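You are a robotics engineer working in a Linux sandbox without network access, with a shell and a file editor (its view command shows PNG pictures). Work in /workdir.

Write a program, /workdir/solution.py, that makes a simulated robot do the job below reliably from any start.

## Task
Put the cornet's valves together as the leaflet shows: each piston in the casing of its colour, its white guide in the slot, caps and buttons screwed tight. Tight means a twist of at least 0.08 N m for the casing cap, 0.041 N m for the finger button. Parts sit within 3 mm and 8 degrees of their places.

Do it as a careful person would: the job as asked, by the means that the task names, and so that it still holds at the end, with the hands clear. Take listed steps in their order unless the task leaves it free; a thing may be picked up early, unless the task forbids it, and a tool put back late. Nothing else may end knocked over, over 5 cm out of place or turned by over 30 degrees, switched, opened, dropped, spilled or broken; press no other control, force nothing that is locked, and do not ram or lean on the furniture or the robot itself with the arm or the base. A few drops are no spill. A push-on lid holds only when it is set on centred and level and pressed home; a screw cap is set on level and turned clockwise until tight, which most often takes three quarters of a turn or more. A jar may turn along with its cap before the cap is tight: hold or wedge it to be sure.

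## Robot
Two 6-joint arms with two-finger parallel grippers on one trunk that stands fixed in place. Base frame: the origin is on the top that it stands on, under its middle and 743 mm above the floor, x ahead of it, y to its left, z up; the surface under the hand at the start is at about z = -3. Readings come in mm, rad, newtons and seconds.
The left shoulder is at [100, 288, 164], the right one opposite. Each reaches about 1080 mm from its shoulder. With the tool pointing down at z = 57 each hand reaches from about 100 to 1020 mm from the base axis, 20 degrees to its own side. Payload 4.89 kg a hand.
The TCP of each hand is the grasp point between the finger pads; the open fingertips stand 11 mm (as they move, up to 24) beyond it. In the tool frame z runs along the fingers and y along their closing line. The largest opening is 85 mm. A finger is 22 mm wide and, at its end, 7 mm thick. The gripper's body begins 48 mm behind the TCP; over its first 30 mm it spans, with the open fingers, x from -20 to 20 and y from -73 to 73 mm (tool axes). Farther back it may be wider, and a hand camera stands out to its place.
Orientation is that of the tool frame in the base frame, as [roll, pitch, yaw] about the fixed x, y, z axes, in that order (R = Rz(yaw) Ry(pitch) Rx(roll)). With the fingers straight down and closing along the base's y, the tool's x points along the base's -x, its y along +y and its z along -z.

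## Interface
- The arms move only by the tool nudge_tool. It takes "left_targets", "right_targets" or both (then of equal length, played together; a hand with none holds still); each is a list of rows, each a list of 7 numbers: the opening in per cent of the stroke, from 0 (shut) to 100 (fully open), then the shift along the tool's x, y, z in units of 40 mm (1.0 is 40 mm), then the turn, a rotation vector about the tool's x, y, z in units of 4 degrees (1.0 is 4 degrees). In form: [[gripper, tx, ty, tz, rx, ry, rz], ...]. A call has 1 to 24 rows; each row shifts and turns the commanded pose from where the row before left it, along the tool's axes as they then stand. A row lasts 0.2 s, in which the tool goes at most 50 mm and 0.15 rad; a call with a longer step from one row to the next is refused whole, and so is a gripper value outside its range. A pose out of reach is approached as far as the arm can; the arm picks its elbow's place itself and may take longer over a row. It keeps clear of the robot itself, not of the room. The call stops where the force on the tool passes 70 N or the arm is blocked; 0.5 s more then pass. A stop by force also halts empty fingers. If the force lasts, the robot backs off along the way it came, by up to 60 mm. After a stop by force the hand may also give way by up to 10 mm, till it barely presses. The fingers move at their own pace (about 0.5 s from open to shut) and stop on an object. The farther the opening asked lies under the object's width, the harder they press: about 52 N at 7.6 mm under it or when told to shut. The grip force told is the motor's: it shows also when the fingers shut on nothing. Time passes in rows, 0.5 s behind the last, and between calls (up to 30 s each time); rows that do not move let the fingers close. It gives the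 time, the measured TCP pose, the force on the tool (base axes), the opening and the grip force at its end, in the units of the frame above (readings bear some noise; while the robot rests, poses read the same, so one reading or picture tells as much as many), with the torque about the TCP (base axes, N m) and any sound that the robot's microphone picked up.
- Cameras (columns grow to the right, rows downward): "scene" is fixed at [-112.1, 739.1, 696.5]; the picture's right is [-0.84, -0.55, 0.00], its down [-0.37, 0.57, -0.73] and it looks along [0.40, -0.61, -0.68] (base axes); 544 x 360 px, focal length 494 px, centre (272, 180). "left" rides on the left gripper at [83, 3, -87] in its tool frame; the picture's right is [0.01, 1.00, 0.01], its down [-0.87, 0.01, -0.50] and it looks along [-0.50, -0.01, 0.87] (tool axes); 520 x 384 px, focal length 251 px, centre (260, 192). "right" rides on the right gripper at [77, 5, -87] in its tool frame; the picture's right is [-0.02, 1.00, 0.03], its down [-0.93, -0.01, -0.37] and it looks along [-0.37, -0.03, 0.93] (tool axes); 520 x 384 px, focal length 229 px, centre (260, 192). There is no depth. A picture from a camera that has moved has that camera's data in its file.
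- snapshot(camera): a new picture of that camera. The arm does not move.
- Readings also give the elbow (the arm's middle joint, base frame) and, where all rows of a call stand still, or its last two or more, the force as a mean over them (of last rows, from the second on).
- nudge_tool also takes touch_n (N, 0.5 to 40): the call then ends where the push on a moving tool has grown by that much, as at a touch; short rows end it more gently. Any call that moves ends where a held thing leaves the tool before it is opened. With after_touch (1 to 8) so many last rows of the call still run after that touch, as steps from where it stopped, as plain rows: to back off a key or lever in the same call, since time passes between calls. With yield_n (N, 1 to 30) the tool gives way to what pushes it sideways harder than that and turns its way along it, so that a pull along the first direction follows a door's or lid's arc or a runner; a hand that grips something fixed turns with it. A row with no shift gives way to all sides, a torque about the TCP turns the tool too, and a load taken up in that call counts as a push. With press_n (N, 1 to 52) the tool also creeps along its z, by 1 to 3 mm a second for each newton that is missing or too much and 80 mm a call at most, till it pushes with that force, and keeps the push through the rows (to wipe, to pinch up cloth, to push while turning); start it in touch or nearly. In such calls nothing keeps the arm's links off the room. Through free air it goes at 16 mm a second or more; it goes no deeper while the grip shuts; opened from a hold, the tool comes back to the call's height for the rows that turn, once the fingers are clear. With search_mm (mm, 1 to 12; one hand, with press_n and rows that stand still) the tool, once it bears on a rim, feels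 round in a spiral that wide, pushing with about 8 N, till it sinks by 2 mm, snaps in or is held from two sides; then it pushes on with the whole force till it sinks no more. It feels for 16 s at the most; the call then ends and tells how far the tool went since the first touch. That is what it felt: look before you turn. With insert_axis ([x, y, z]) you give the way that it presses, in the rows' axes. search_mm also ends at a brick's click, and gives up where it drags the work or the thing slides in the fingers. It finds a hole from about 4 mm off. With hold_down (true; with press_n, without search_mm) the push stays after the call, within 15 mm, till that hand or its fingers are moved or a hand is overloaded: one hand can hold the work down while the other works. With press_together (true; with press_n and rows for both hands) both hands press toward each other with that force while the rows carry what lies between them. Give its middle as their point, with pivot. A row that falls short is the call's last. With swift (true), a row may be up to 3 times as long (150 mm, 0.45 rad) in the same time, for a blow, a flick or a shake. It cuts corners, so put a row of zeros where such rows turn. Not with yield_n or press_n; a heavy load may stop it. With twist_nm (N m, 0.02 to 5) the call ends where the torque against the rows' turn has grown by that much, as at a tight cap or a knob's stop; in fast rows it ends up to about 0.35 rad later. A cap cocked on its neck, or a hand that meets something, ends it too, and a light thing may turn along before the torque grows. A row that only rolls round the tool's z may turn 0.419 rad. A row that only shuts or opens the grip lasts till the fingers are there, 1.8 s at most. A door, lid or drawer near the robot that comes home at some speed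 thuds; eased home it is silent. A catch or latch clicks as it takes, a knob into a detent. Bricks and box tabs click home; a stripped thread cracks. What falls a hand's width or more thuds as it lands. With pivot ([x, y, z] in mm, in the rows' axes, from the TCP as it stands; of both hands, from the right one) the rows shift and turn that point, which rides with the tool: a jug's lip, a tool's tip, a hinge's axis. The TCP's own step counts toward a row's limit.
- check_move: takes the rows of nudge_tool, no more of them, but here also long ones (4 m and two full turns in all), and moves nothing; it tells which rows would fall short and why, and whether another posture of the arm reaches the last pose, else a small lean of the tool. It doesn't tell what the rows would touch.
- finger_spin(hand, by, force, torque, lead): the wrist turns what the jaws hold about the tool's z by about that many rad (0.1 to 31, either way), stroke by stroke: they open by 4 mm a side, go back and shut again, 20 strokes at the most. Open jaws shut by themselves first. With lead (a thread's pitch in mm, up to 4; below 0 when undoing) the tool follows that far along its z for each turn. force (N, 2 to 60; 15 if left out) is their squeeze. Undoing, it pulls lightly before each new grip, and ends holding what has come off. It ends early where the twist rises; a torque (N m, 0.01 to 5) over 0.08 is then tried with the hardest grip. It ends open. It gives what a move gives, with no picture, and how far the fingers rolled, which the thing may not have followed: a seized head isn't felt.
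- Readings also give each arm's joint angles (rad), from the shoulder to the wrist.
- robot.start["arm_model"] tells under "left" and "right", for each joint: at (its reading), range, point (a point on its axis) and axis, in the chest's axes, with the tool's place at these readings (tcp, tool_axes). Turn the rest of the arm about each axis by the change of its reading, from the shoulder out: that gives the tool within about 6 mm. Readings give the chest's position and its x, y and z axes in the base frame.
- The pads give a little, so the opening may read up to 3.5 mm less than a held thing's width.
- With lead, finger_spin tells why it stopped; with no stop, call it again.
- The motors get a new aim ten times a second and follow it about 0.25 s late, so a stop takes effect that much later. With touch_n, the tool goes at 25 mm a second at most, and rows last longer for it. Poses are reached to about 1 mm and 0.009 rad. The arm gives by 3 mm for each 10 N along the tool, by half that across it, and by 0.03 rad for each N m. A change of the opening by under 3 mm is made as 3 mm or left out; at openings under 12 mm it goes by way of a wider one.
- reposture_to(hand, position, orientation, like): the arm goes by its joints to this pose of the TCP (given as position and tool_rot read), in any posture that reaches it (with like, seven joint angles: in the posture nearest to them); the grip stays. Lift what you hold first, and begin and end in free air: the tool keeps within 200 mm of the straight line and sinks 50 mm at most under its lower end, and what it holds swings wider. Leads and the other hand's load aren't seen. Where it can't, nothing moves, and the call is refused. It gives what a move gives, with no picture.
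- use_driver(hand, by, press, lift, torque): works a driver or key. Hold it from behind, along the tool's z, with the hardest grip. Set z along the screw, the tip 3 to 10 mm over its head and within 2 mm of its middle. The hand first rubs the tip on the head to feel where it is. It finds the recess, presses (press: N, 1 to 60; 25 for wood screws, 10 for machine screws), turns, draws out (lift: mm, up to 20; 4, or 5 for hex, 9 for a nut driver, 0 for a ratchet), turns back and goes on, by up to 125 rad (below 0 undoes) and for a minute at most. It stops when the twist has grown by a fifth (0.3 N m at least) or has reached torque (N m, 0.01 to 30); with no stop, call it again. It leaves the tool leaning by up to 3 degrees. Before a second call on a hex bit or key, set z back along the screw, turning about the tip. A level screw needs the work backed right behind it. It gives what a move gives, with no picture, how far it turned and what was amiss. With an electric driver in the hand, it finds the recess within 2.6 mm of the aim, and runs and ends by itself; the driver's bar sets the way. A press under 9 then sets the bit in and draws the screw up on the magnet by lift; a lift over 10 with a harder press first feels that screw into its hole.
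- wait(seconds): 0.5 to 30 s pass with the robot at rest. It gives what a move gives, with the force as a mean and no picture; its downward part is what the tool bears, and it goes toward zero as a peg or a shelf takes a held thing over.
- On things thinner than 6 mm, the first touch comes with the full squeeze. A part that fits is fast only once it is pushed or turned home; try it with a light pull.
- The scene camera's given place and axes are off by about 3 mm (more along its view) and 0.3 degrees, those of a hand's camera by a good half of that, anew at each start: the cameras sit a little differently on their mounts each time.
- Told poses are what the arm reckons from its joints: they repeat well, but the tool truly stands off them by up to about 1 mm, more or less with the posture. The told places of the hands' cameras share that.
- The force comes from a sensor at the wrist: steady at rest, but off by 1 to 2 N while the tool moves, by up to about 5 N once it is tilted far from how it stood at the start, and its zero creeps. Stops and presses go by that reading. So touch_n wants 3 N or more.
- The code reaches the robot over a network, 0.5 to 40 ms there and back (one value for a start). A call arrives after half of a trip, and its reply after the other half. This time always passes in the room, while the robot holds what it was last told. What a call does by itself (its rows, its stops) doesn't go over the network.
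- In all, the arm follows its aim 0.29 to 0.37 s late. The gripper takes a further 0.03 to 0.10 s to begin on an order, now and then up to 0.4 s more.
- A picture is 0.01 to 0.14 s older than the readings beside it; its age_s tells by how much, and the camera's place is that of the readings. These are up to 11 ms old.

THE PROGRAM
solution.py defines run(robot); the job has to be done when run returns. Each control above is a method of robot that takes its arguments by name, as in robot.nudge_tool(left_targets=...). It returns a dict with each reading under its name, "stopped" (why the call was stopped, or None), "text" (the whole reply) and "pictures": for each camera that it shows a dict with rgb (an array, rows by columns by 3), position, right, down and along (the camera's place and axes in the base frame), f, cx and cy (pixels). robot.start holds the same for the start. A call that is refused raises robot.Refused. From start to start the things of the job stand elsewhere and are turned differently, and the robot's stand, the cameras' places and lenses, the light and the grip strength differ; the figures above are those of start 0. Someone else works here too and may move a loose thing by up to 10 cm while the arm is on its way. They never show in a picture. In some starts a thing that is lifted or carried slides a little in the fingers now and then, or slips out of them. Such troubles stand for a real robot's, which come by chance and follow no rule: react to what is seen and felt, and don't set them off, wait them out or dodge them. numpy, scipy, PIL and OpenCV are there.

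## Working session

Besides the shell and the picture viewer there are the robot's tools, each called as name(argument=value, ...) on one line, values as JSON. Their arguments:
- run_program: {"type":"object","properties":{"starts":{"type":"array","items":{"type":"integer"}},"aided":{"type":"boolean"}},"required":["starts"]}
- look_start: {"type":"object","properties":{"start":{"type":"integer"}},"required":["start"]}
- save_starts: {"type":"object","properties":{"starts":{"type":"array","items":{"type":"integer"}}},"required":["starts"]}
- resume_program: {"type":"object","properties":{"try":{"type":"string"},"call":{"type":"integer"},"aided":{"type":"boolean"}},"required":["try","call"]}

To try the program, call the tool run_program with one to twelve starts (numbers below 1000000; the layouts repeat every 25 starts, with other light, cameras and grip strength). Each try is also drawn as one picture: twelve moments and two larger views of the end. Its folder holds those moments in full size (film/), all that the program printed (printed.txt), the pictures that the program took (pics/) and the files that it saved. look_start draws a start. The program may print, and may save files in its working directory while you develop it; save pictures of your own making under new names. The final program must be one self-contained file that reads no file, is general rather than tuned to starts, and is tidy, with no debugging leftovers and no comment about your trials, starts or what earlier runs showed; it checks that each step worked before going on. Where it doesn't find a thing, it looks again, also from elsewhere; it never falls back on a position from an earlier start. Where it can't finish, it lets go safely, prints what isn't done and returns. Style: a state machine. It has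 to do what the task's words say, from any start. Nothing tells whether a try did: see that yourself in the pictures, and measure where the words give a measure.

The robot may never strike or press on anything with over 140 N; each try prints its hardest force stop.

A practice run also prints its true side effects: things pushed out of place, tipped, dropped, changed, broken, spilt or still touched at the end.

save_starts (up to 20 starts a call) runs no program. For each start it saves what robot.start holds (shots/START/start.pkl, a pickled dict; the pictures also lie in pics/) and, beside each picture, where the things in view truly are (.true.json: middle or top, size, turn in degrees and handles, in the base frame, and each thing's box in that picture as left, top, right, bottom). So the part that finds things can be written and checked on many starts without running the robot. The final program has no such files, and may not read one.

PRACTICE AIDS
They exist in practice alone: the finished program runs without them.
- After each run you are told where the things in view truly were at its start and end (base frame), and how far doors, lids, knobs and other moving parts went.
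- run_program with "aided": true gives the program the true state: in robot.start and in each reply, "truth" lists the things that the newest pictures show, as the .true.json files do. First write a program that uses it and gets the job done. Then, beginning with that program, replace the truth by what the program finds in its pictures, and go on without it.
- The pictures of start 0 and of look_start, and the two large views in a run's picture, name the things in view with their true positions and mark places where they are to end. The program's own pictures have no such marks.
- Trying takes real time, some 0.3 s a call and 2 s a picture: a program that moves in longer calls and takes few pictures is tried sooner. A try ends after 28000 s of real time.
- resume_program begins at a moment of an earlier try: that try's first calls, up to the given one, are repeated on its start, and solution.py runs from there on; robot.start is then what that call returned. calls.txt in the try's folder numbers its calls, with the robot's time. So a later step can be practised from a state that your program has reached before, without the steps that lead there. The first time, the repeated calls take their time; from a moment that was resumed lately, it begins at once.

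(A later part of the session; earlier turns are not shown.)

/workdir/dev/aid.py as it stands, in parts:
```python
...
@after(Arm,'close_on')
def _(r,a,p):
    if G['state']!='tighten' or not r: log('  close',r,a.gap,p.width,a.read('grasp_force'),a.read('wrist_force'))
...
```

```bash
cd /workdir && cat dev/src/z_job.py
```

```text
# -------------------------------------------------------------------------------- the state machine

# Where the left hand looks from at first: x, y, z, yaw, pitch. The right hand mirrors it.
SURVEY = ((300, 158, 290, -35, 35), (340, 10, 290, 15, 45), (340, 60, 320, -5, 15), (350, 80, 310, -170, 0),
          (130, 140, 305, -150, 0), (230, 50, 280, 0, 0), (200, 170, 280, 110, 0), (230, 270, 280, 60, 20),
          (330, 290, 305, 90, 20), (480, 235, 320, 110, 20))


class State(enum.Enum):
    SURVEY = enum.auto()
    SIGHT_VALVES = enum.auto()
    CHOOSE = enum.auto()
    SEARCH = enum.auto()
    EXAMINE = enum.auto()
    PICK = enum.auto()
    DRAG = enum.auto()
    CARRY = enum.auto()
    SET_DOWN = enum.auto()
    INSERT = enum.auto()
    TIGHTEN = enum.auto()
    RELEASE = enum.auto()
    CHECK = enum.auto()
    RECOVER = enum.auto()
    FINISH = enum.auto()
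    END = enum.auto()


# How often a state may be entered with no part fitted in between.
MOST_VISITS = {State.SURVEY: 4, State.SEARCH: 28, State.EXAMINE: 50, State.INSERT: 7, State.RECOVER: 12}


class Job:
    """Each state is the method of its name, which gives the next state or raises a Setback."""

    def __init__(self, robot):
        self.bench, readings = Bench(), dict(robot.start)
        self.arms = left, right = [Arm(robot, readings, self.bench, name) for name in SIDES]
        left.other, right.other = right, left
        self.visits = collections.Counter()
        self.overview = {arm: [] for arm in self.arms}
        self.spots = grid(*(np.arange(low, high, 3) for low, high in zip(*BENCH_AREA)))
        self.hope = np.ones(self.spots.shape[:2])       # how likely it is that a part lies unnoticed on each spot
        self.arm = right
        self.kind = self.part = self.valve = self.fitting = None
        self.picks = []         # the visits made to take a part, since the last one was fitted
        self.fumbles = 0        # failed picks in a row
        self.tries = 0          # at fitting the part as it is now held

    def run(self):
        state = State.SURVEY
        while state is not State.END:
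            self.visits[state] += 1
            if self.visits[state] > MOST_VISITS.get(state, math.inf):
                state = State.FINISH
            try:
                state = getattr(self, state.name.lower())()
            except Setback as setback:
                print(f"Setback: {setback}.")
                state = State.RECOVER

    # Getting to know the bench

    def survey(self):
        bench, again = self.bench, self.visits[State.SURVEY] - 1
        for arm in reversed(self.arms):
            for x, y, z, yaw, pitch in SURVEY:
                place = np.array([x + 15.0 * again, y * arm.side, z + 25 * again])
                if arm.travel(Pose(place, tool_axes((yaw - 12 * again) * arm.side, pitch))):
                    self.overview[arm].append(arm.look())
        views = sum(self.overview.values(), [])
        leaflet = find_leaflet(views, bench.level)
        for arm in self.arms:
            leaflet = leaflet and calibrate_camera(self.overview[arm], leaflet)
        bench.leaflet = leaflet
        if not (leaflet and find_boards(views, bench) and fit_rack(views, bench)):
            raise Setback("the leaflet, the cornet and the racks were not all found")
        bench.fixed = bench.fixed_things()
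        return State.SIGHT_VALVES

    def sight_valves(self):
        bench, views = self.bench, []
        bench.parts = bench.racked_pistons()
        for arm in self.arms:
            own = arm.look_around(bench.cornet.at((RIM_HEIGHT + 2) * UP), 10, 5, (-15, 0, 15, 30))
            arm.cornet, match = fit_rims(own, bench.cornet) if len(own) > 2 else (None, 0)
            if match < 0.28:
                raise Setback(f"the {arm.name} hand's camera does not make out the casings")
            views += own
        size = np.mean([arm.cornet.size for arm in self.arms])
        for arm in self.arms:
            arm.cornet = Fixture(arm.cornet.at(RIM_HEIGHT * UP) - size * RIM_HEIGHT * UP, arm.cornet.yaw, size)
        bench.settle(Fixture(np.mean([arm.cornet.origin for arm in self.arms], 0), self.arm.cornet.yaw, size))
        colours = name_colours([tint_of(views, bench.cornet.at((0, y, RIM_HEIGHT - 20)), 11.7 * size) for y in CASING_PLACES])
        bench.valves = sorted(map(Valve, CASING_PLACES, colours), key=lambda valve: -abs(valve.place))
        self.spots[..., 2] = bench.floor(self.spots)
        self.hope *= distance_to(bench.uprights(), self.spots + 8 * UP) > 5
        self.take_stock(sum(self.overview.values(), []), 0.2)
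        return State.CHOOSE

    def take_stock(self, views, sharp_enough=0.8):
        """Adds guesses at the parts that the views show, and forgets those that they show to be gone."""
        if len(views) < 2:
            return
        bench, guesses, heights = self.bench, [], self.spots[..., 2]
        kinds = ORDER if bench.lacks_piston else SMALL_KINDS

        def sharpness(points):
            return sum(view.sample(clear, points) * np.minimum(220 / norm(points - view.camera.p), 1) ** 2 for view, clear in zip(views, clears))

        for tier in (heights == heights.max(), heights < heights.max()):        # on the rack's block, and below it
            taller = [solid for solid in bench.uprights() if solid.bounds[1, 2] > heights[tier].max() + 1]
            clears = [view.clear_of(taller) for view in views]
            shown = sharpness(self.spots + 8 * UP) * tier
            self.hope *= np.exp(-np.minimum(shown, 2))
            guesses += [guess_at(views, clears, bench, spot, kinds) for spot in tangled_spots(views, clears, self.spots, shown > sharp_enough)]
        guesses += [refine(views, piston, 1, 0) for piston in bench.racked_pistons() if bench.lacks_piston and sharpness(piston.top) > 1.5]
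        parts = [part for part in bench.parts if part.kind is PISTON or not part.strength or sharpness(part.centre) < 2.5
                 or guess_at(views, clears, bench, part.centre, SMALL_KINDS).strength > CONVINCING]
        bench.parts = []
        for part in sorted(parts + [guess for guess in guesses if guess.strength > 2], key=lambda part: -part.credit):
            if not any(part.overlaps(other) for other in bench.parts):
                bench.parts.append(part)

    def suspect(self, place):
        """Something that was here has gone, most likely not far unless it fell from high up."""
        reach = 110 + 0.4 * (place[2] - self.bench.level)
        self.hope += (self.hope > 0) * 2 / (1 + (norm((self.spots - place)[..., :2]) / reach) ** 4)

    def miss(self, part, place):
        """The part is not in the fingers as it should be; it may also be where it was taken from."""
        self.suspect(place)
        self.bench.note(replace(part, strength=CONVINCING, examined=False))

    # Finding the next part

    def choose(self):
        self.valve = min(self.bench.valves, key=lambda valve: len(valve.parts))
        if not self.valve.lacks:
            return State.FINISH
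        self.kind, self.fitting = self.valve.lacks[0], None

        def promise(part):
            if part.kind is self.kind:      # a piston that has gone astray is looked for before the others are moved
                return 0 if part.kind is PISTON and part.is_sure and self.bench.lacks_piston else part.strength
            return part.strength / 2 if not part.examined and part.strength < 28 and PISTON not in (part.kind, self.kind) else 0

        self.part = max(self.bench.parts, key=promise, default=None)
        searches, missed = self.visits[State.SEARCH], self.hope.max() > 1.2
        if not self.part or promise(self.part) < max(6 - searches / 5, missed * 2 * (CONVINCING - searches)):
            return State.SEARCH
        arms = self.arms_near(self.part.centre)
        self.arm, _ = next(grasps(arms, self.part, self.valve, 12), (arms[0], None))
        return State.EXAMINE

    def arms_near(self, place):
        return sorted(self.arms, key=lambda arm: -arm.side * place[1])

    def close_views(self, arm, place, radius, without=None):
        views = arm.look_around(place, radius, 4, without=without)
        return views if len(views) > 2 else views + arm.other.look_around(place, radius, 4 - len(views), without=without)

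    def search(self):
        spot = self.spots.reshape(-1, 3)[np.argmax(blur(self.hope, 12) * self.hope ** 0.3)]
        views = self.close_views(self.arms_near(spot)[0], spot + 10 * UP, 25)
        self.hope[norm(self.spots - spot) < 45] *= 0.3
        self.take_stock(views)
        return State.CHOOSE

    def examine(self):
        bench, guess = self.bench, self.part
        views, part = [], replace(guess, strength=0)
        for arm in (self.arm, self.arm.other):
            views += self.close_views(arm, guess.at(62) if guess.kind is PISTON else guess.centre, 10, guess)
            if len(views) > 1:
                part = locate(views, bench, guess)
            if not CONVINCING / 2 < part.strength < 2.2 * CONVINCING:
                break
        if part.strength < CONVINCING or any(part.colour == valve.colour and part.kind not in valve.lacks for valve in bench.valves):
            part = replace(guess, strength=0)
            if guess.is_sure:
                self.suspect(guess.centre)
        self.part = replace(part.straightened(), examined=True)
        bench.note(self.part, guess)
        self.take_stock(views)
        if self.part.strength and part.kind is PISTON:
            self.valve = next(valve for valve in bench.valves if valve.colour == part.colour)
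            if part.tilt < 20:
                self.part = self.find_guide(self.part, views)
        bench.note(self.part)
        if part.strength and part.kind is self.kind is self.valve.lacks[0]:
            return State.PICK if self.fumbles < 2 else State.DRAG
        return State.CHOOSE

    def find_guide(self, piston, views):
        """A standing piston with the way of its guide, for which the camera goes round it."""
        for attempt in range(5):
            ways, contrast, facing = guide_profile(views, piston)
            best = np.argmax(contrast)
            if contrast[best] > 0.4 - 0.04 * attempt and facing[best] > 0.9 - 0.3 * attempt:
                return replace(piston, guide=ways[best])
            side = ways[best if contrast[best] > 0.22 else np.argmin(facing)] + (0.7 + 0.2 * attempt) * UP
            views = views + self.arm.look_around(piston.at(62), 10, 1, (-40, -20, 0, 20, 40), piston, side)
        return piston       # it is then moved to where it can be seen from all sides

    # Handling it

    def pick(self):
        part = self.part
        self.fumbles += 1
        untried = ((arm, visit) for arm, visit in grasps([self.arm, self.arm.other], part, self.valve)
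                   if not any(map(visit.is_like, self.picks[-5:])))
        for arm, visit in itertools.islice(untried, 40):
            if arm.travel(visit.hover, visit.pose, visit.opening):
                break
        else:
            self.bench.note(replace(part, strength=CONVINCING))       # others of its kind come first
            self.picks.clear()
            raise Setback(f"no hand gets at the {part.kind.name}")
        self.arm, self.tries = arm, 0
        self.picks.append(visit)
        blocked = arm.feel(visit.pose, visit.push, 3.0) and norm(arm.pose.p - visit.pose.p) > 3
        if blocked or not arm.close_on(part):
            arm.let_go(visit.opening)
            arm.move(visit.hover)
            self.miss(part, part.centre)
            raise Setback(f"the {part.kind.name} is not where it was seen")
        self.bench.parts.remove(part)
        arm.held, self.fumbles = part.seen_from(arm.pose).between_pads(), 0
        arm.go(line_between(arm.aim, visit.hover, 6))
        return State.CARRY

    def drag(self):
        """Draws a part that has fallen into a corner out of it."""
        part, self.fumbles = self.part, 0
        for arm, visit, stroke in drags([self.arm, self.arm.other], part):
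            if arm.travel(visit.hover, visit.pose.shifted(stroke), visit.opening):
                self.arm = arm
                self.bench.parts.remove(part)
                self.miss(replace(part, centre=part.centre + stroke / 2), part.centre)
                if not arm.feel(visit.pose, visit.push, 1.5):
                    arm.feel(visit.pose.shifted(-7 * UP), visit.push, 1.0)
                arm.feel(arm.aim.shifted(stroke), FIRM / 2, 3.0)
                arm.back_off()
                break
        return State.CHOOSE

    def carry(self):
        arm = self.arm
        for visit in itertools.islice(fittings(arm, arm.held, self.valve, self.bench.solids()), 8):
            self.fitting = Fitting(arm, self.valve, visit)
            if arm.travel(visit.hover, visit.pose):
                self.check_piston_in_hand()
                return State.INSERT
        return State.SET_DOWN

    def check_piston_in_hand(self):
        """A piston is long, so its foot goes far astray if it tips in the fingers. With other parts, feeling will do."""
        arm, before = self.arm, self.arm.held
        if before.kind is PISTON:
            arm.held = seen_in_hand(arm.look(), before)
            if arm.held is not before:
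                raise Setback("the piston has slid in the fingers")

    def set_down(self):
        arm = self.arm
        solids, spots = self.bench.solids(), free_spots(arm, arm.held)
        offers = [itertools.islice(restings(arm, arm.held, stance, spots, solids), 6) for stance in STANCES]
        for visit in itertools.chain(*offers, self.picks[-1:]):
            if arm.travel(visit.hover, visit.pose):
                self.check_piston_in_hand()
                arm.feel(visit.pose, 3, 2.0)
                self.bench.note(arm.held.carried_by(visit.pose))
                arm.let_go(visit.opening)
                arm.go(line_between(arm.aim, visit.hover, 6))
                return State.CHOOSE
        raise Setback(f"there is no room to set the {arm.held.kind.name} down")

    def insert(self):
        self.tries += 1
        if not self.fitting.insert():
            raise Setback(f"the {self.kind.name} does not go to its seat in the {self.valve.colour} valve")
        return State.TIGHTEN if self.kind.twist else State.RELEASE

    def tighten(self):
        twist = self.fitting.tighten()
        if not twist:
            raise Setback(f"the {self.kind.name} of the {self.valve.colour} valve does not get tight")
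        print(f"The {self.valve.colour} valve's {self.kind.name} is tight at {twist:.2f} N m.")
        return State.RELEASE

    def release(self):
        arm = self.arm
        arm.let_go(self.fitting.visit.opening)
        if self.kind is SPRING and arm.close_on(self.fitting.hold):
            arm.held = self.fitting.hold
            raise Setback("the spring has not dropped into its casing")
        self.fitting.is_complete = True
        self.valve.fill(self.bench.cornet)
        arm.back_off()
        return State.CHECK

    def check(self):
        """Makes sure that the part is in its seat, be it that it was put there or that it slipped over the valve."""
        kind, valve, slipped = self.kind, self.valve, not self.fitting.is_complete
        if kind in valve.lacks:
            valve.fill(self.bench.cornet)
        if kind is SPRING:      # out of the fingers' reach in the casing; one that slipped is there if it is nowhere else
            for _ in range(3 * slipped):
                self.search()
            proud = -math.inf if slipped and self.bench.count(SPRING) > len(self.bench.valves) else 0
        else:
            proud = self.fitting.press_on_top(22 + 0.7 * kind.height * slipped)
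        if proud < -4.2:
            self.suspect(valve.parts.pop().centre)
            self.fitting = None
            raise Setback(f"the {kind.name} is not in the {valve.colour} valve")
        if proud > 3 or slipped and kind.twist:
            fitted = valve.parts.pop()
            self.part = replace(fitted, centre=fitted.centre + (proud + 1) * UP)
            self.bench.note(self.part)
            return State.PICK
        self.visits.clear()
        self.picks.clear()
        return State.CHOOSE

    # When something went wrong, and the end

    def recover(self):
        if not self.bench.valves:
            return State.SURVEY
        arm = self.arm
        if arm.held and not arm.grips(arm.held):
            arm.held = None
            self.miss(self.part, arm.pose.p)
        at_valve = self.fitting and norm((arm.pose.p - self.fitting.visit.pose.p)[:2]) < 30
        arm.back_off()
        arm.other.back_off()
        if arm.held:
            return State.SET_DOWN if self.tries > (self.kind is PISTON) else State.CARRY
        return State.CHECK if at_valve else State.CHOOSE

    def finish(self):
        for _ in range(3):
            with contextlib.suppress(Setback):
                self.recover()
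                if self.arm.held:
                    self.set_down()
        for arm in self.arms:
            with contextlib.suppress(Setback):
                arm.park()
        missing = [f"the {valve.colour} valve's {kind.name}" for valve in self.bench.valves for kind in valve.lacks]
        if not self.bench.valves:
            print("Not done: the cornet's valves were not found.")
        else:
            print(f"Not done: {', '.join(missing)}." if missing else "The valves are put together.")
        return State.END


def run(robot):
    Job(robot).run()
```

```bash
cd /workdir && sed -i "s/^def _(r,a,p):$/def _(r,a,p,*x,**k):/" dev/aid.py && grep -n "def _(r,a,p" dev/aid.py; cat dev/src/m_arm.py dev/src/p_fitting.py
```

```text
48:def _(r,a,p,*x,**k):


# ---------------------------------------------------------------------------------- moving the arms

class Setback(Exception):
    """A step did not work out; the state machine goes on from what it then sees and feels."""


SQUEEZE = 4.5                # how far under a part's width the fingers are told to close
GIVE = 0.4                   # mm that arm and pads yield for each newton along the tool; half that across it
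TRAVEL_MARGIN = 12.0
OVER_SMALL_PARTS, OVER_PISTONS = 58.0, 125.0
SELF_MARGIN = 28.0
SHOULDER_ROOM = 90.0
SHOULDER_TUCKED_IN = 0.25   # from this swing on, the shoulder is turned away from the work
TRAVEL_WEIGHTS = np.array([1.0, 1.0, 0.8, 0.5, 0.5, 0.15])
DETOUR = 0.3                # what a posture costs more each time that a way through it was found blocked


def parked(swing):
    """Joint angles with the arm drawn back and the hand high over the table."""
    return np.array([swing, -0.38, 0.8, 0.42, math.pi / 2, 0.0])


class Arm:
    """One arm with its gripper and camera. It keeps track of the commanded pose, which rows are relative to."""

    def __init__(self, robot, readings, bench, name):
        self.robot, self.readings, self.bench, self.name, self.side = robot, readings, bench, name, SIDES[name]
        self.aim, self.opening = self.pose, self.gap
        self.unloaded = self.read("wrist_force")
        self.other = None
        self.held = None        # the part in the fingers, in the tool frame
        self.mount_error = np.zeros(6)
        self.cornet = None      # where this arm's own camera sees it

    def read(self, what):
        return np.array(self.readings[f"{self.name}_{what}"], float)

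    @property
    def pose(self):
        return Pose(self.read("position"), Rotation.from_euler("xyz", self.read("tool_rot")).as_matrix())

    @property
    def gap(self):
        return float(np.clip(self.read("finger_gap"), 0, FULL_OPENING))

    @property
    def load(self):
        """The force on the tool, less what the sensor last read in free air."""
        return self.read("wrist_force") - self.unloaded

    @property
    def joints(self):
        return joint_angles(self.side, self.aim)

    def links(self):
        return arm_shape(self.side, self.joints)[1]

    def look(self):
        self.readings.update(self.robot.wait(seconds=0.8))
        picture = self.robot.snapshot(camera=self.name)["pictures"][self.name]
        arms = [Cone(a - r * unit(b - a), b + r * unit(b - a), r + 8) for arm in (self, self.other) for a, b, r in arm.links()[:3]]
        return View(picture, self.pose, self.gap, self.mount_error, arms)

    # Plain moves

    def follow(self, path, opening=None, push=None, **limits):
        """Plays the poses, pushing with that many newtons at most. Gives why it stopped early, or None."""
        self.opening = self.opening if opening is None else float(opening)
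        for first in range(0, len(path), 24):
            piece = path[first:first + 24]
            if push:
                limits["touch_n"] = float(np.clip(push + self.load @ unit(piece.p[-1] - self.aim.p), 3, 40))
            try:
                reply = self.robot.nudge_tool(**self.rows(piece), **limits)
            except self.robot.Refused as refusal:
                raise Setback(f"a move was refused: {refusal}")
            self.readings.update(reply)
            load = norm(self.load)
            relieved = self.pose.backed(GIVE * self.load @ self.pose.R[:, 2] * (load > 6))
            miss = norm(relieved.p - piece.p[-1])
            if reply["stopped"] or miss > 8 + GIVE * load or norm(self.pose.turn_to(piece[-1])) > 4:
                self.aim = relieved
                return reply["stopped"] or "the arm fell short"
            self.aim = piece[-1].toward(self.pose, 0.5 * (load < 1.5))
            if miss > 3:        # the robot has given way after an earlier stop
                self.aim = self.aim.backed(-self.aim.into(relieved.p)[2])
        return None

    def rows(self, path):
        starts = Pose.stack([self.aim, path])
        rows = [[100 * self.opening / FULL_OPENING, *start.into(end.p) / 40, *start.turn_to(end) / 4] for start, end in zip(starts, path)]
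        return {f"{self.name}_targets": np.array(rows).tolist()}

    def move(self, goal, **limits):
        return self.follow(line_between(self.aim, goal), **limits)

    def grip(self, opening):
        self.follow(Pose.stack([self.aim] * 3), opening)

    def go(self, path):
        """Follows a path through free air."""
        stopped = self.follow(path)
        if stopped:
            raise Setback(f"the {self.name} arm was stopped on its way: {stopped}")
        if norm(self.load) > 15:
            raise Setback(f"the {self.name} hand has met something")
        self.unloaded = self.read("wrist_force")
        self.check_hold()

    def feel(self, goal, push, step=5.0):
        """Moves toward the goal till it pushes with that many newtons. Tells whether that ended the move."""
        stopped = self.follow(line_between(self.aim, goal, step), push=push)
        self.check_hold()
        if stopped and "asked" not in stopped:
            raise Setback(f"the {self.name} arm was stopped: {stopped}")
        return bool(stopped)

    def close_on(self, part, hard=False):
        """Shuts the fingers. Tells whether something as wide as the part is between them."""
        self.grip(0 if hard else max(part.width - SQUEEZE, 0))
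        return self.grips(part)

    def grips(self, part):
        return abs(self.gap - part.width) < 2.2

    def check_hold(self):
        if self.held and not self.grips(self.held):
            raise Setback(f"the {self.held.kind.name} has left the fingers")

    def let_go(self, opening):
        self.held = None
        self.grip(opening)

    # Room to move

    def hand(self, opening, held=None):
        return np.concatenate([hand_spheres(opening)] + ([held.spheres()] if held else []))

    def body(self, joints, hand):
        """Centres and radii of spheres round the hand, the wrist and the long links."""
        tool, links = arm_shape(self.side, joints)
        wrist = np.concatenate([beads(*link, 4) for link in links[5:8]], -2)
        rest = np.concatenate([beads(*link, count) for link, count in zip(links[2:5], (9, 3, 9))], -2)
        return (tool.out(hand[:, :3]), hand[:, 3]), (wrist[..., :3], wrist[..., 3]), (rest[..., :3], rest[..., 3])

    def least_swing(self, solids):
        """How far outward the arm may swing before its shoulder, which then comes forward, gets near something."""
        swings = np.arange(SHOULDER_TUCKED_IN, -2.0, -0.02)
        shoulder = beads(*arm_shape(self.side, np.outer(swings, np.eye(6)[0]))[1][1], 4)[..., :3]
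        free = (distance_to(solids, shoulder, SHOULDER_ROOM).min(-1) >= SHOULDER_ROOM) & bool(self.bench.cornet)
        return swings[max(np.cumprod(free).sum() - 1, 0)]

    def can_stand(self, joints, hand):
        """Which of these postures keep the joints in range and the arm off the robot and the bench."""
        fine = ((joints > JOINT_LOW) & (joints < JOINT_HIGH)).all(-1)
        solids = self.bench.solids()
        fine &= joints[:, 0] > min(self.least_swing(solids), self.joints[0] - 0.002)
        if fine.any():
            groups, links = self.body(joints[fine], hand), arm_shape(self.side, joints[fine])[1]
            *post, thickness = self.other.links()[0]
            pairs = [*itertools.product(groups, (MAST, (*post, thickness + 5))), *itertools.product(groups[:2], links[:3])]
            spare = [(distance_to_segment(centres, start[..., None, :], end[..., None, :]) - radii - radius).min(-1) - SELF_MARGIN
                     for (centres, radii), (start, end, radius) in pairs]
            spare += [(distance_to(solids, centres, 80.0) - radii).min(-1) - 18 for centres, radii in groups[1:]]
            fine[fine] = np.min(spare, 0) > 0
        return fine

    def passes(self, joints, hand, links):
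        """Which of these postures keep clear of these links of the other arm."""
        gaps = [(distance_to_segment(centres, start, end) - radii - radius).min(-1)
                for centres, radii in self.body(joints, hand) for start, end, radius in links]
        return np.min(gaps, 0) > 32

    @staticmethod
    def clearance(poses, hand, solids):
        return (distance_to(solids, poses.out(hand[:, :3]), 60.0) - hand[:, 3]).min(-1)

    def headroom(self, poses, hand):
        """How high the hand passes over parts that are not accounted for, which may stand anywhere."""
        tall = self.bench.lacks_piston and not (self.held or self.other.held)
        return poses.out(hand[:, :3])[..., 2].min(-1) - self.bench.level - (OVER_PISTONS if tall else OVER_SMALL_PARTS)

    def sweep(self, start, end, pace=1.0):
        """Joint angles from start to end, a row apart at that share of the full speed."""
        count = 1
        while True:
            joints = np.linspace(start, end, count + 1)
            poses = arm_shape(self.side, joints)[0]
            turns = Rotation.from_matrix(np.swapaxes(poses.R[:-1], 1, 2) @ poses.R[1:]).magnitude()
            excess = max(norm(np.diff(poses.p, axis=0)).max() / 36, turns.max() / 0.13) / pace
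            if excess <= 1:
                return joints
            count = math.ceil(count * excess)

    def roadmap(self, goal, hand, solids):
        """Postures to pass through on the way to a pose, the present one and the goal's first, and the hand's room at each."""
        ends, rng = Pose.stack([self.aim, goal]), np.random.default_rng(0)
        stops = [ends] + [ends.shifted(rise * UP) for rise in (30, 70, 130, 200, 280, 360)] + [ends.backed(50), ends.backed(120)]
        stops.append(Pose(rng.uniform((180, -400, 240), (600, 400, 480), (40, 3)), tool_axes(rng.uniform(-170, 170, 40))))
        for back in np.linspace(15, 110, 24):
            lean = Rotation.from_rotvec(rng.normal(0, 0.003 * back, 3)).as_matrix()
            stops.append(Pose(ends.backed(back).p + rng.normal(0, 0.1 * back, 3), ends.R @ lean))
        stops = Pose.stack(stops)
        nodes, margins = joint_angles(self.side, stops), self.clearance(stops, hand, solids)
        usable = self.can_stand(nodes, hand) & (margins > TRAVEL_MARGIN)
        usable[usable] = self.passes(nodes[usable], hand, self.other.links())
        usable[:2] = True
        return nodes[usable], np.minimum(margins[usable] - 1.5, TRAVEL_MARGIN)

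    def routes(self, goal):
        """Free ways to a pose, the shortest first. The roadmap's edges are checked only when a way leads along them."""
        hand, solids = self.hand(self.gap, self.held), self.bench.solids()
        nodes, margins = self.roadmap(goal, hand, solids)
        costs = norm((nodes[:, None] - nodes) * TRAVEL_WEIGHTS) + 0.05

        def has_room(joints):
            return self.can_stand(joints, hand).all() and self.passes(joints, hand, self.other.links()).all()

        @functools.cache
        def is_free(a, b):
            joints = np.linspace(nodes[a], nodes[b], 3 * len(self.sweep(nodes[a], nodes[b])))[1:]
            poses = arm_shape(self.side, joints)[0]
            headroom = self.headroom(poses, hand)
            return (headroom.min() > min(headroom[0], headroom[-1], 0) - 10
                    and self.clearance(poses, hand, solids).min() > min(margins[a], margins[b])
                    and has_room(joints[norm((joints - nodes[0]) * TRAVEL_WEIGHTS) > getaway]))

        getaway = 0 if has_room(nodes[:1]) else 0.06
        for _ in range(400):
            before, chain = dijkstra(costs, indices=1, return_predecessors=True)[1], [0]
            if before[0] < 0:
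                return
            while chain[-1] != 1:
                chain.append(before[chain[-1]])
            edges = sorted(zip(chain, chain[1:]), key=min)
            struck = next((edge for edge in edges if not is_free(*edge)), None)
            if not struck:
                legs = [self.sweep(nodes[a], nodes[b], np.clip(margins[[a, b]].min() / 8, 0.3, 1)) for a, b in zip(chain, chain[1:])]
                yield arm_shape(self.side, np.concatenate([leg[1:] for leg in legs]))[0]
                struck = max(edges, key=costs.item)
            costs[struck] = costs[struck[::-1]] = 0
            costs[struck, :] += DETOUR * (costs[struck, :] > 0)

    def go_round(self, onward):
        """Goes to the first of these poses, if the robot too finds the way and the other poses in reach."""
        for path in itertools.islice(self.routes(onward[0]), 5):
            if self.robot_agrees(Pose.stack([path, onward])):
                self.go(path)
                return True
        return False

    def robot_agrees(self, path):
        """Asks the robot whether it reaches the path, thinned to one call."""
        thinned = path[np.unique(np.linspace(0, len(path) - 1, 24).round().astype(int))]
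        try:
            return "fall short" not in self.robot.check_move(**self.rows(thinned))["text"]
        except self.robot.Refused:
            return False

    def back_off(self, opening=None):
        """Draws the hand upward or backward till it and what it holds are in free air, with room to go to that opening."""
        solids, openings = self.bench.solids(), [self.gap] if opening is None else np.linspace(self.gap, opening, 5)
        hand = np.concatenate([self.hand(gap, self.held) for gap in openings])

        def worth(path):
            grazing = np.minimum.accumulate(np.minimum(self.clearance(path, hand_spheres(self.opening), solids) + 1, 0))
            room = np.minimum(self.clearance(path, hand, solids), TRAVEL_MARGIN + 3) + np.minimum(self.headroom(path, hand), 0) / 10
            return room + 20 * grazing + 20 * self.can_stand(joint_angles(self.side, path), hand)

        paths = [self.aim.shifted(np.outer(np.arange(0, 141, 7), way)) for way in (UP, -self.aim.R[:, 2])]
        path = max(paths, key=lambda path: worth(path).max())
        self.follow(path[1:1 + np.argmax(worth(path))])

    def park(self, suits=lambda links: True):
        """Lifts the arm out of the way, to a posture whose links suit. Tells whether there was one."""
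        for swing in (0.3, 0.1, -0.1, -0.3, 0.7, -0.7, 1.1, 1.5, 2.0, 2.6):
            joints = parked(swing)
            if not suits(arm_shape(self.side, joints)[1]) or not self.can_stand(joints[None], self.hand(self.opening))[0]:
                continue
            if np.abs(joints - self.joints).max() < 0.02 or self.go_round(arm_shape(self.side, joints[None])[0]):
                return True
        return False

    def travel(self, goal, then=None, opening=None):
        """Goes to the goal, from where the poses 'then' have to be in reach too. Tells whether there was a way."""
        onward = Pose.stack([goal] if then is None else [goal, then])
        joints, hand = joint_angles(self.side, onward), self.hand(self.gap if opening is None else opening, self.held)
        if not self.can_stand(joints, hand).all():
            return False
        if self.other.aim.p[2] < 500 or not self.passes(joints, hand, self.other.links()).all():
            if not self.other.park(lambda links: self.passes(joints, hand, links).all()):
                return False
        if opening not in (None, self.opening):
            self.back_off(opening)
            self.grip(opening)
        return self.go_round(onward)

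    # Looking closely

    def viewpoints(self, target, radius, pitches, without):
        """Poses from which the camera sees a ball round the target, the way to the camera at each, and how good the view is."""
        yaw, pitch, depth = np.array(list(itertools.product(range(0, 360, 15), pitches, (45, 70, 105, 150, 210)))).T
        poses = Pose.putting(np.c_[38 - 0.25 * depth, 0 * depth, depth], target, tool_axes(yaw, pitch))
        hand, solids = self.hand(FULL_OPENING), self.bench.solids()
        poses = poses[self.clearance(poses, hand, solids) > TRAVEL_MARGIN + 3]
        poses = poses[self.headroom(poses, hand) > 0]
        poses = poses[self.can_stand(joint_angles(self.side, poses), hand + (0, 0, 0, 8))]
        sights = poses.out(CAMERA_PLACE) - target
        rim = target + radius * np.r_[heading(np.arange(0, 360, 60)), [UP]]
        rays = rim[:, None] + unit(sights[:, None] + target - rim)[:, :, None] * np.arange(8, 170, 8)[:, None]
        hidden = distance_to(self.bench.solids(without), rays, 10.0) < 1
        for start, end, thickness in arm_shape(self.side, joint_angles(self.side, poses))[1][:3]:
            hidden |= distance_to_segment(rays, start[:, None, None], end[:, None, None]) < thickness + 5
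        return poses, unit(sights), (1.02 - hidden.any(-1).mean(-1)) ** 3 / norm(sights)

    def look_around(self, target, radius, count, pitches=(-20, 0, 20, 40), without=None, side=None):
        """Takes close pictures of a place from different sides, or from as near as it can to one side."""
        poses, sights, worth = self.viewpoints(target, radius, pitches, without)
        if side is not None:
            worth *= np.exp(-(angle_between(sights, side) / 30) ** 2)
        views = []
        for _ in range(count + 8):
            if len(views) == count or not worth.any():
                break
            best = np.argmax(worth)
            if self.travel(poses[best], opening=FULL_OPENING):
                views.append(self.look())
                worth *= np.minimum(angle_between(sights, sights[best]) / 55, 1)
            worth[angle_between(sights, sights[best]) < 8] = 0
        return views


# --------------------------------------------------------------------------- fitting a part by feel

GENTLE, FIRM, HARD = 4.0, 20.0, 40.0     # newtons


def rings_of(*radii):
    """Sideways offsets to try: none at first, then ever wider."""
    counts = [max(6, round(2 * math.pi * radius / 1.3)) for radius in radii]
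    return np.concatenate([np.zeros((1, 3))] + [r * heading(np.arange(n) * 360 / n) for r, n in zip(radii, counts)])


class Fitting:
    """An arm that works on one valve with the part that it holds. Heights are those of the part's foot over the rim."""

    def __init__(self, arm, valve, visit):
        self.arm, self.valve, self.visit, self.hold = arm, valve, visit, arm.held
        self.kind, self.size = self.hold.kind, self.hold.size
        self.way = visit.pose.R @ (EY if self.hold.guide is None else self.hold.guide)
        self.offset, self.spin = np.zeros(3), 0.0
        self.is_complete = False

    def pose(self, height):
        centre = self.valve.at(self.arm.cornet, height + self.kind.height / 2) + self.offset
        return placings(self.hold, centre, UP, turn(UP, self.spin) @ self.way)

    def foot(self, pose):
        return self.hold.carried_by(pose).at(0) - self.valve.at(self.arm.cornet, 0)

    @property
    def height(self):
        return self.foot(self.arm.pose)[2] / self.size

    def press_to(self, height, push, step=1.0):
        """Lowers the part to a height, or till it bears with that push. Tells whether it does."""
        return self.arm.feel(self.pose(height - GIVE * push), push, step)

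    def sinks(self, top, end):
        """Lowers the part gently past something that high. Tells whether it got to the end; if not, it is lifted again."""
        touched = self.arm.feel(self.pose(top + 3), FIRM / 2) or self.press_to(end, GENTLE)
        if touched and self.height > top + 1.5:      # it hangs lower in the fingers than was thought
            self.take_height_as(top + 0.5)
        elif touched and self.kind is PISTON and self.height < top - 0.5:       # past the chamfer, the fit is close
            self.press_to(end, FIRM)
            if end + 2 < self.height < top - 2.5:
                self.press_to(end, HARD)
        if self.height < end + 2:
            return True
        self.arm.move(self.pose(top + 3))
        return False

    def finds_way(self, top, end, offsets=rings_of(1.2, 2.4, 3.6), confirmed=lambda: True):
        """Tries the offsets till the part sinks from top to end."""
        for self.offset in self.offset + offsets @ axes_round(UP, self.visit.pose.R[:, 0]).T:
            if self.sinks(top, end):
                if confirmed():
                    if norm(self.arm.load[:2]) > 2:
                        self.offset = self.foot(self.arm.pose) * [1, 1, 0]
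                    return True
                self.arm.move(self.pose(top + 3))
        return False

    def gauge(self):
        """Sets the part on the rim, beside the bore, to feel how far it hangs out of the fingers."""
        self.offset = BORE * self.size * heading(self.arm.cornet.yaw)
        if self.press_to(-20, GENTLE, 2.0):
            self.take_height_as(0.5)
        self.arm.move(self.pose(6))
        self.offset = np.zeros(3)

    def take_height_as(self, height):
        self.hold = replace(self.hold, centre=self.hold.centre - (self.height - height) * self.size * self.hold.axis)

    def slide_to(self, height, spin):
        """Moves a piston along its bore. A close fit lets it turn only meanwhile."""
        self.spin = spin
        self.arm.feel(self.pose(height), HARD)
        self.offset = self.offset + GIVE / 2 * self.arm.load * [1, 1, 0]

    def finds_slot(self):
        """Slides a piston down, turned a little farther each time, till its guide sinks into the slot."""
        on_rim = -GUIDE_HEIGHTS[0]
        for spin in (0, 6, -6, 12, -12, 18, -18, 24, -24):
            self.slide_to(on_rim + 35, (self.spin + spin) / 2)
            self.slide_to(on_rim + 4, spin)
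            self.press_to(on_rim - 8, max(self.arm.load[2], 0) + FIRM / 2)
            if self.height < on_rim - 4.5:
                return True
        return False

    def is_on_stem(self):
        """A button that is on the stem cannot be moved sideways."""
        here = self.arm.aim
        for way in (here.R[:, 1], -here.R[:, 1]):
            held_back = self.arm.feel(here.shifted(4 * way), 3, 0.7)
            self.arm.move(here)
            if not held_back:
                return False
        return True

    def insert(self):
        """Brings the part to its seat. Tells whether it got there."""
        if self.kind is SPRING:
            return self.finds_way(0, self.foot(self.visit.pose)[2] / self.size + GIVE * GENTLE)
        if self.kind is PISTON:
            self.gauge()
            return self.finds_way(0, -10) and self.finds_slot()
        if self.kind is BUTTON:
            return self.finds_way(STEM_TOP, BUTTON.seat, confirmed=self.is_on_stem)
        if not self.finds_way(STEM_TOP, STEM_TOP - CAP.height - 2):
            return False
        if not self.finds_way(0, CAP.seat, rings_of(0.9)):
            self.offset = np.zeros(3)       # the stem leads it onto the neck when the fingers open
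            self.arm.move(self.pose(2))
        return True

    def stroke_range(self, opening):
        """How many degrees the fingers can turn each way between the other valves."""
        spins = np.arange(45)
        poses = placings(holds(self.kind, self.size)[0], self.valve.at(self.arm.cornet, self.kind.seat + self.kind.height / 2), UP,
                         turn(UP, np.r_[spins, -spins]) @ self.way)
        others = [solid for valve in self.arm.bench.valves if valve is not self.valve for part in valve.parts for solid in part.solids]
        hand = working_hand(self.hold.width, opening)
        free = (self.arm.clearance(poses, hand, others) > 1.8) & (self.arm.clearance(poses, hand, self.arm.bench.fixed) > 1.2)
        free &= self.arm.can_stand(joint_angles(self.arm.side, poses), hand)
        return max(12, np.cumprod(free.reshape(2, -1).all(0)).sum())

    @property
    def twist(self):
        return self.arm.read("wrist_torque")[2]

    def tighten(self):
        """Turns the part clockwise, stroke by stroke, till it is tight. Gives the twist that it then bears, or None."""
        arm, kind, opening = self.arm, self.kind, self.hold.width + 5
        reach, height, turned, slips = self.stroke_range(opening), self.height, 0.0, 0
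        arm.held = None
        while turned < 1600 and slips < 8:
            wanted = kind.twist * max(2 - slips / 3, 1) + 0.03      # as much to spare as the pads' friction allows
            slack, start, self.spin = self.twist, arm.pose, -reach
            stiff = arm.move(self.pose(height), twist_nm=1.2 * kind.twist)
            turned += angle_between(start.R[:, 1], arm.pose.R[:, 1])
            self.spin = wrap(bearing(arm.pose.R[:, 1]) - bearing(self.way))
            slips += bool(stiff) and self.spin > 8 - reach
            while stiff and self.spin > -reach and self.twist - slack < wanted:
                self.spin -= 1.5
                arm.follow(Pose.stack([self.pose(height)] * 3))
            if self.twist - slack >= wanted:
                return self.twist - slack
            arm.grip(opening)
            self.hold, self.offset, self.spin, height = holds(kind, self.size)[0], np.zeros(3), reach, kind.seat
            arm.move(self.pose(height))
            if not arm.close_on(self.hold, hard=slips or turned > 1000):
                raise Setback(f"the {kind.name} is no longer on the {self.valve.colour} valve")
        arm.held = self.hold
        return None

    def press_on_top(self, clear):
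        """Presses on the part with the fingertips, coming from that high. Gives by how much it stands proud of its seat."""
        arm, kind = self.arm, self.kind
        opening = 13.0 if kind is CAP else 0.0
        on_top = Pose.putting((0, 0 if opening else 3.5, fingertip(opening)), self.valve.at(arm.cornet, kind.seat + kind.height),
                              axes_round(-UP, self.visit.pose.R[:, 0]))
        if not arm.travel(on_top.shifted(clear * UP), on_top, opening):
            raise Setback(f"the fingertips do not get at the {self.valve.colour} valve's {kind.name}")
        for push in (FIRM / 2, HARD):
            arm.feel(on_top.shifted(-(GIVE * push + 4) * UP), push, 1.5)
            proud = arm.pose.p[2] - on_top.p[2]
            if proud < 1.5:
                break
        arm.move(arm.aim.shifted(25 * UP))
        return proud
```

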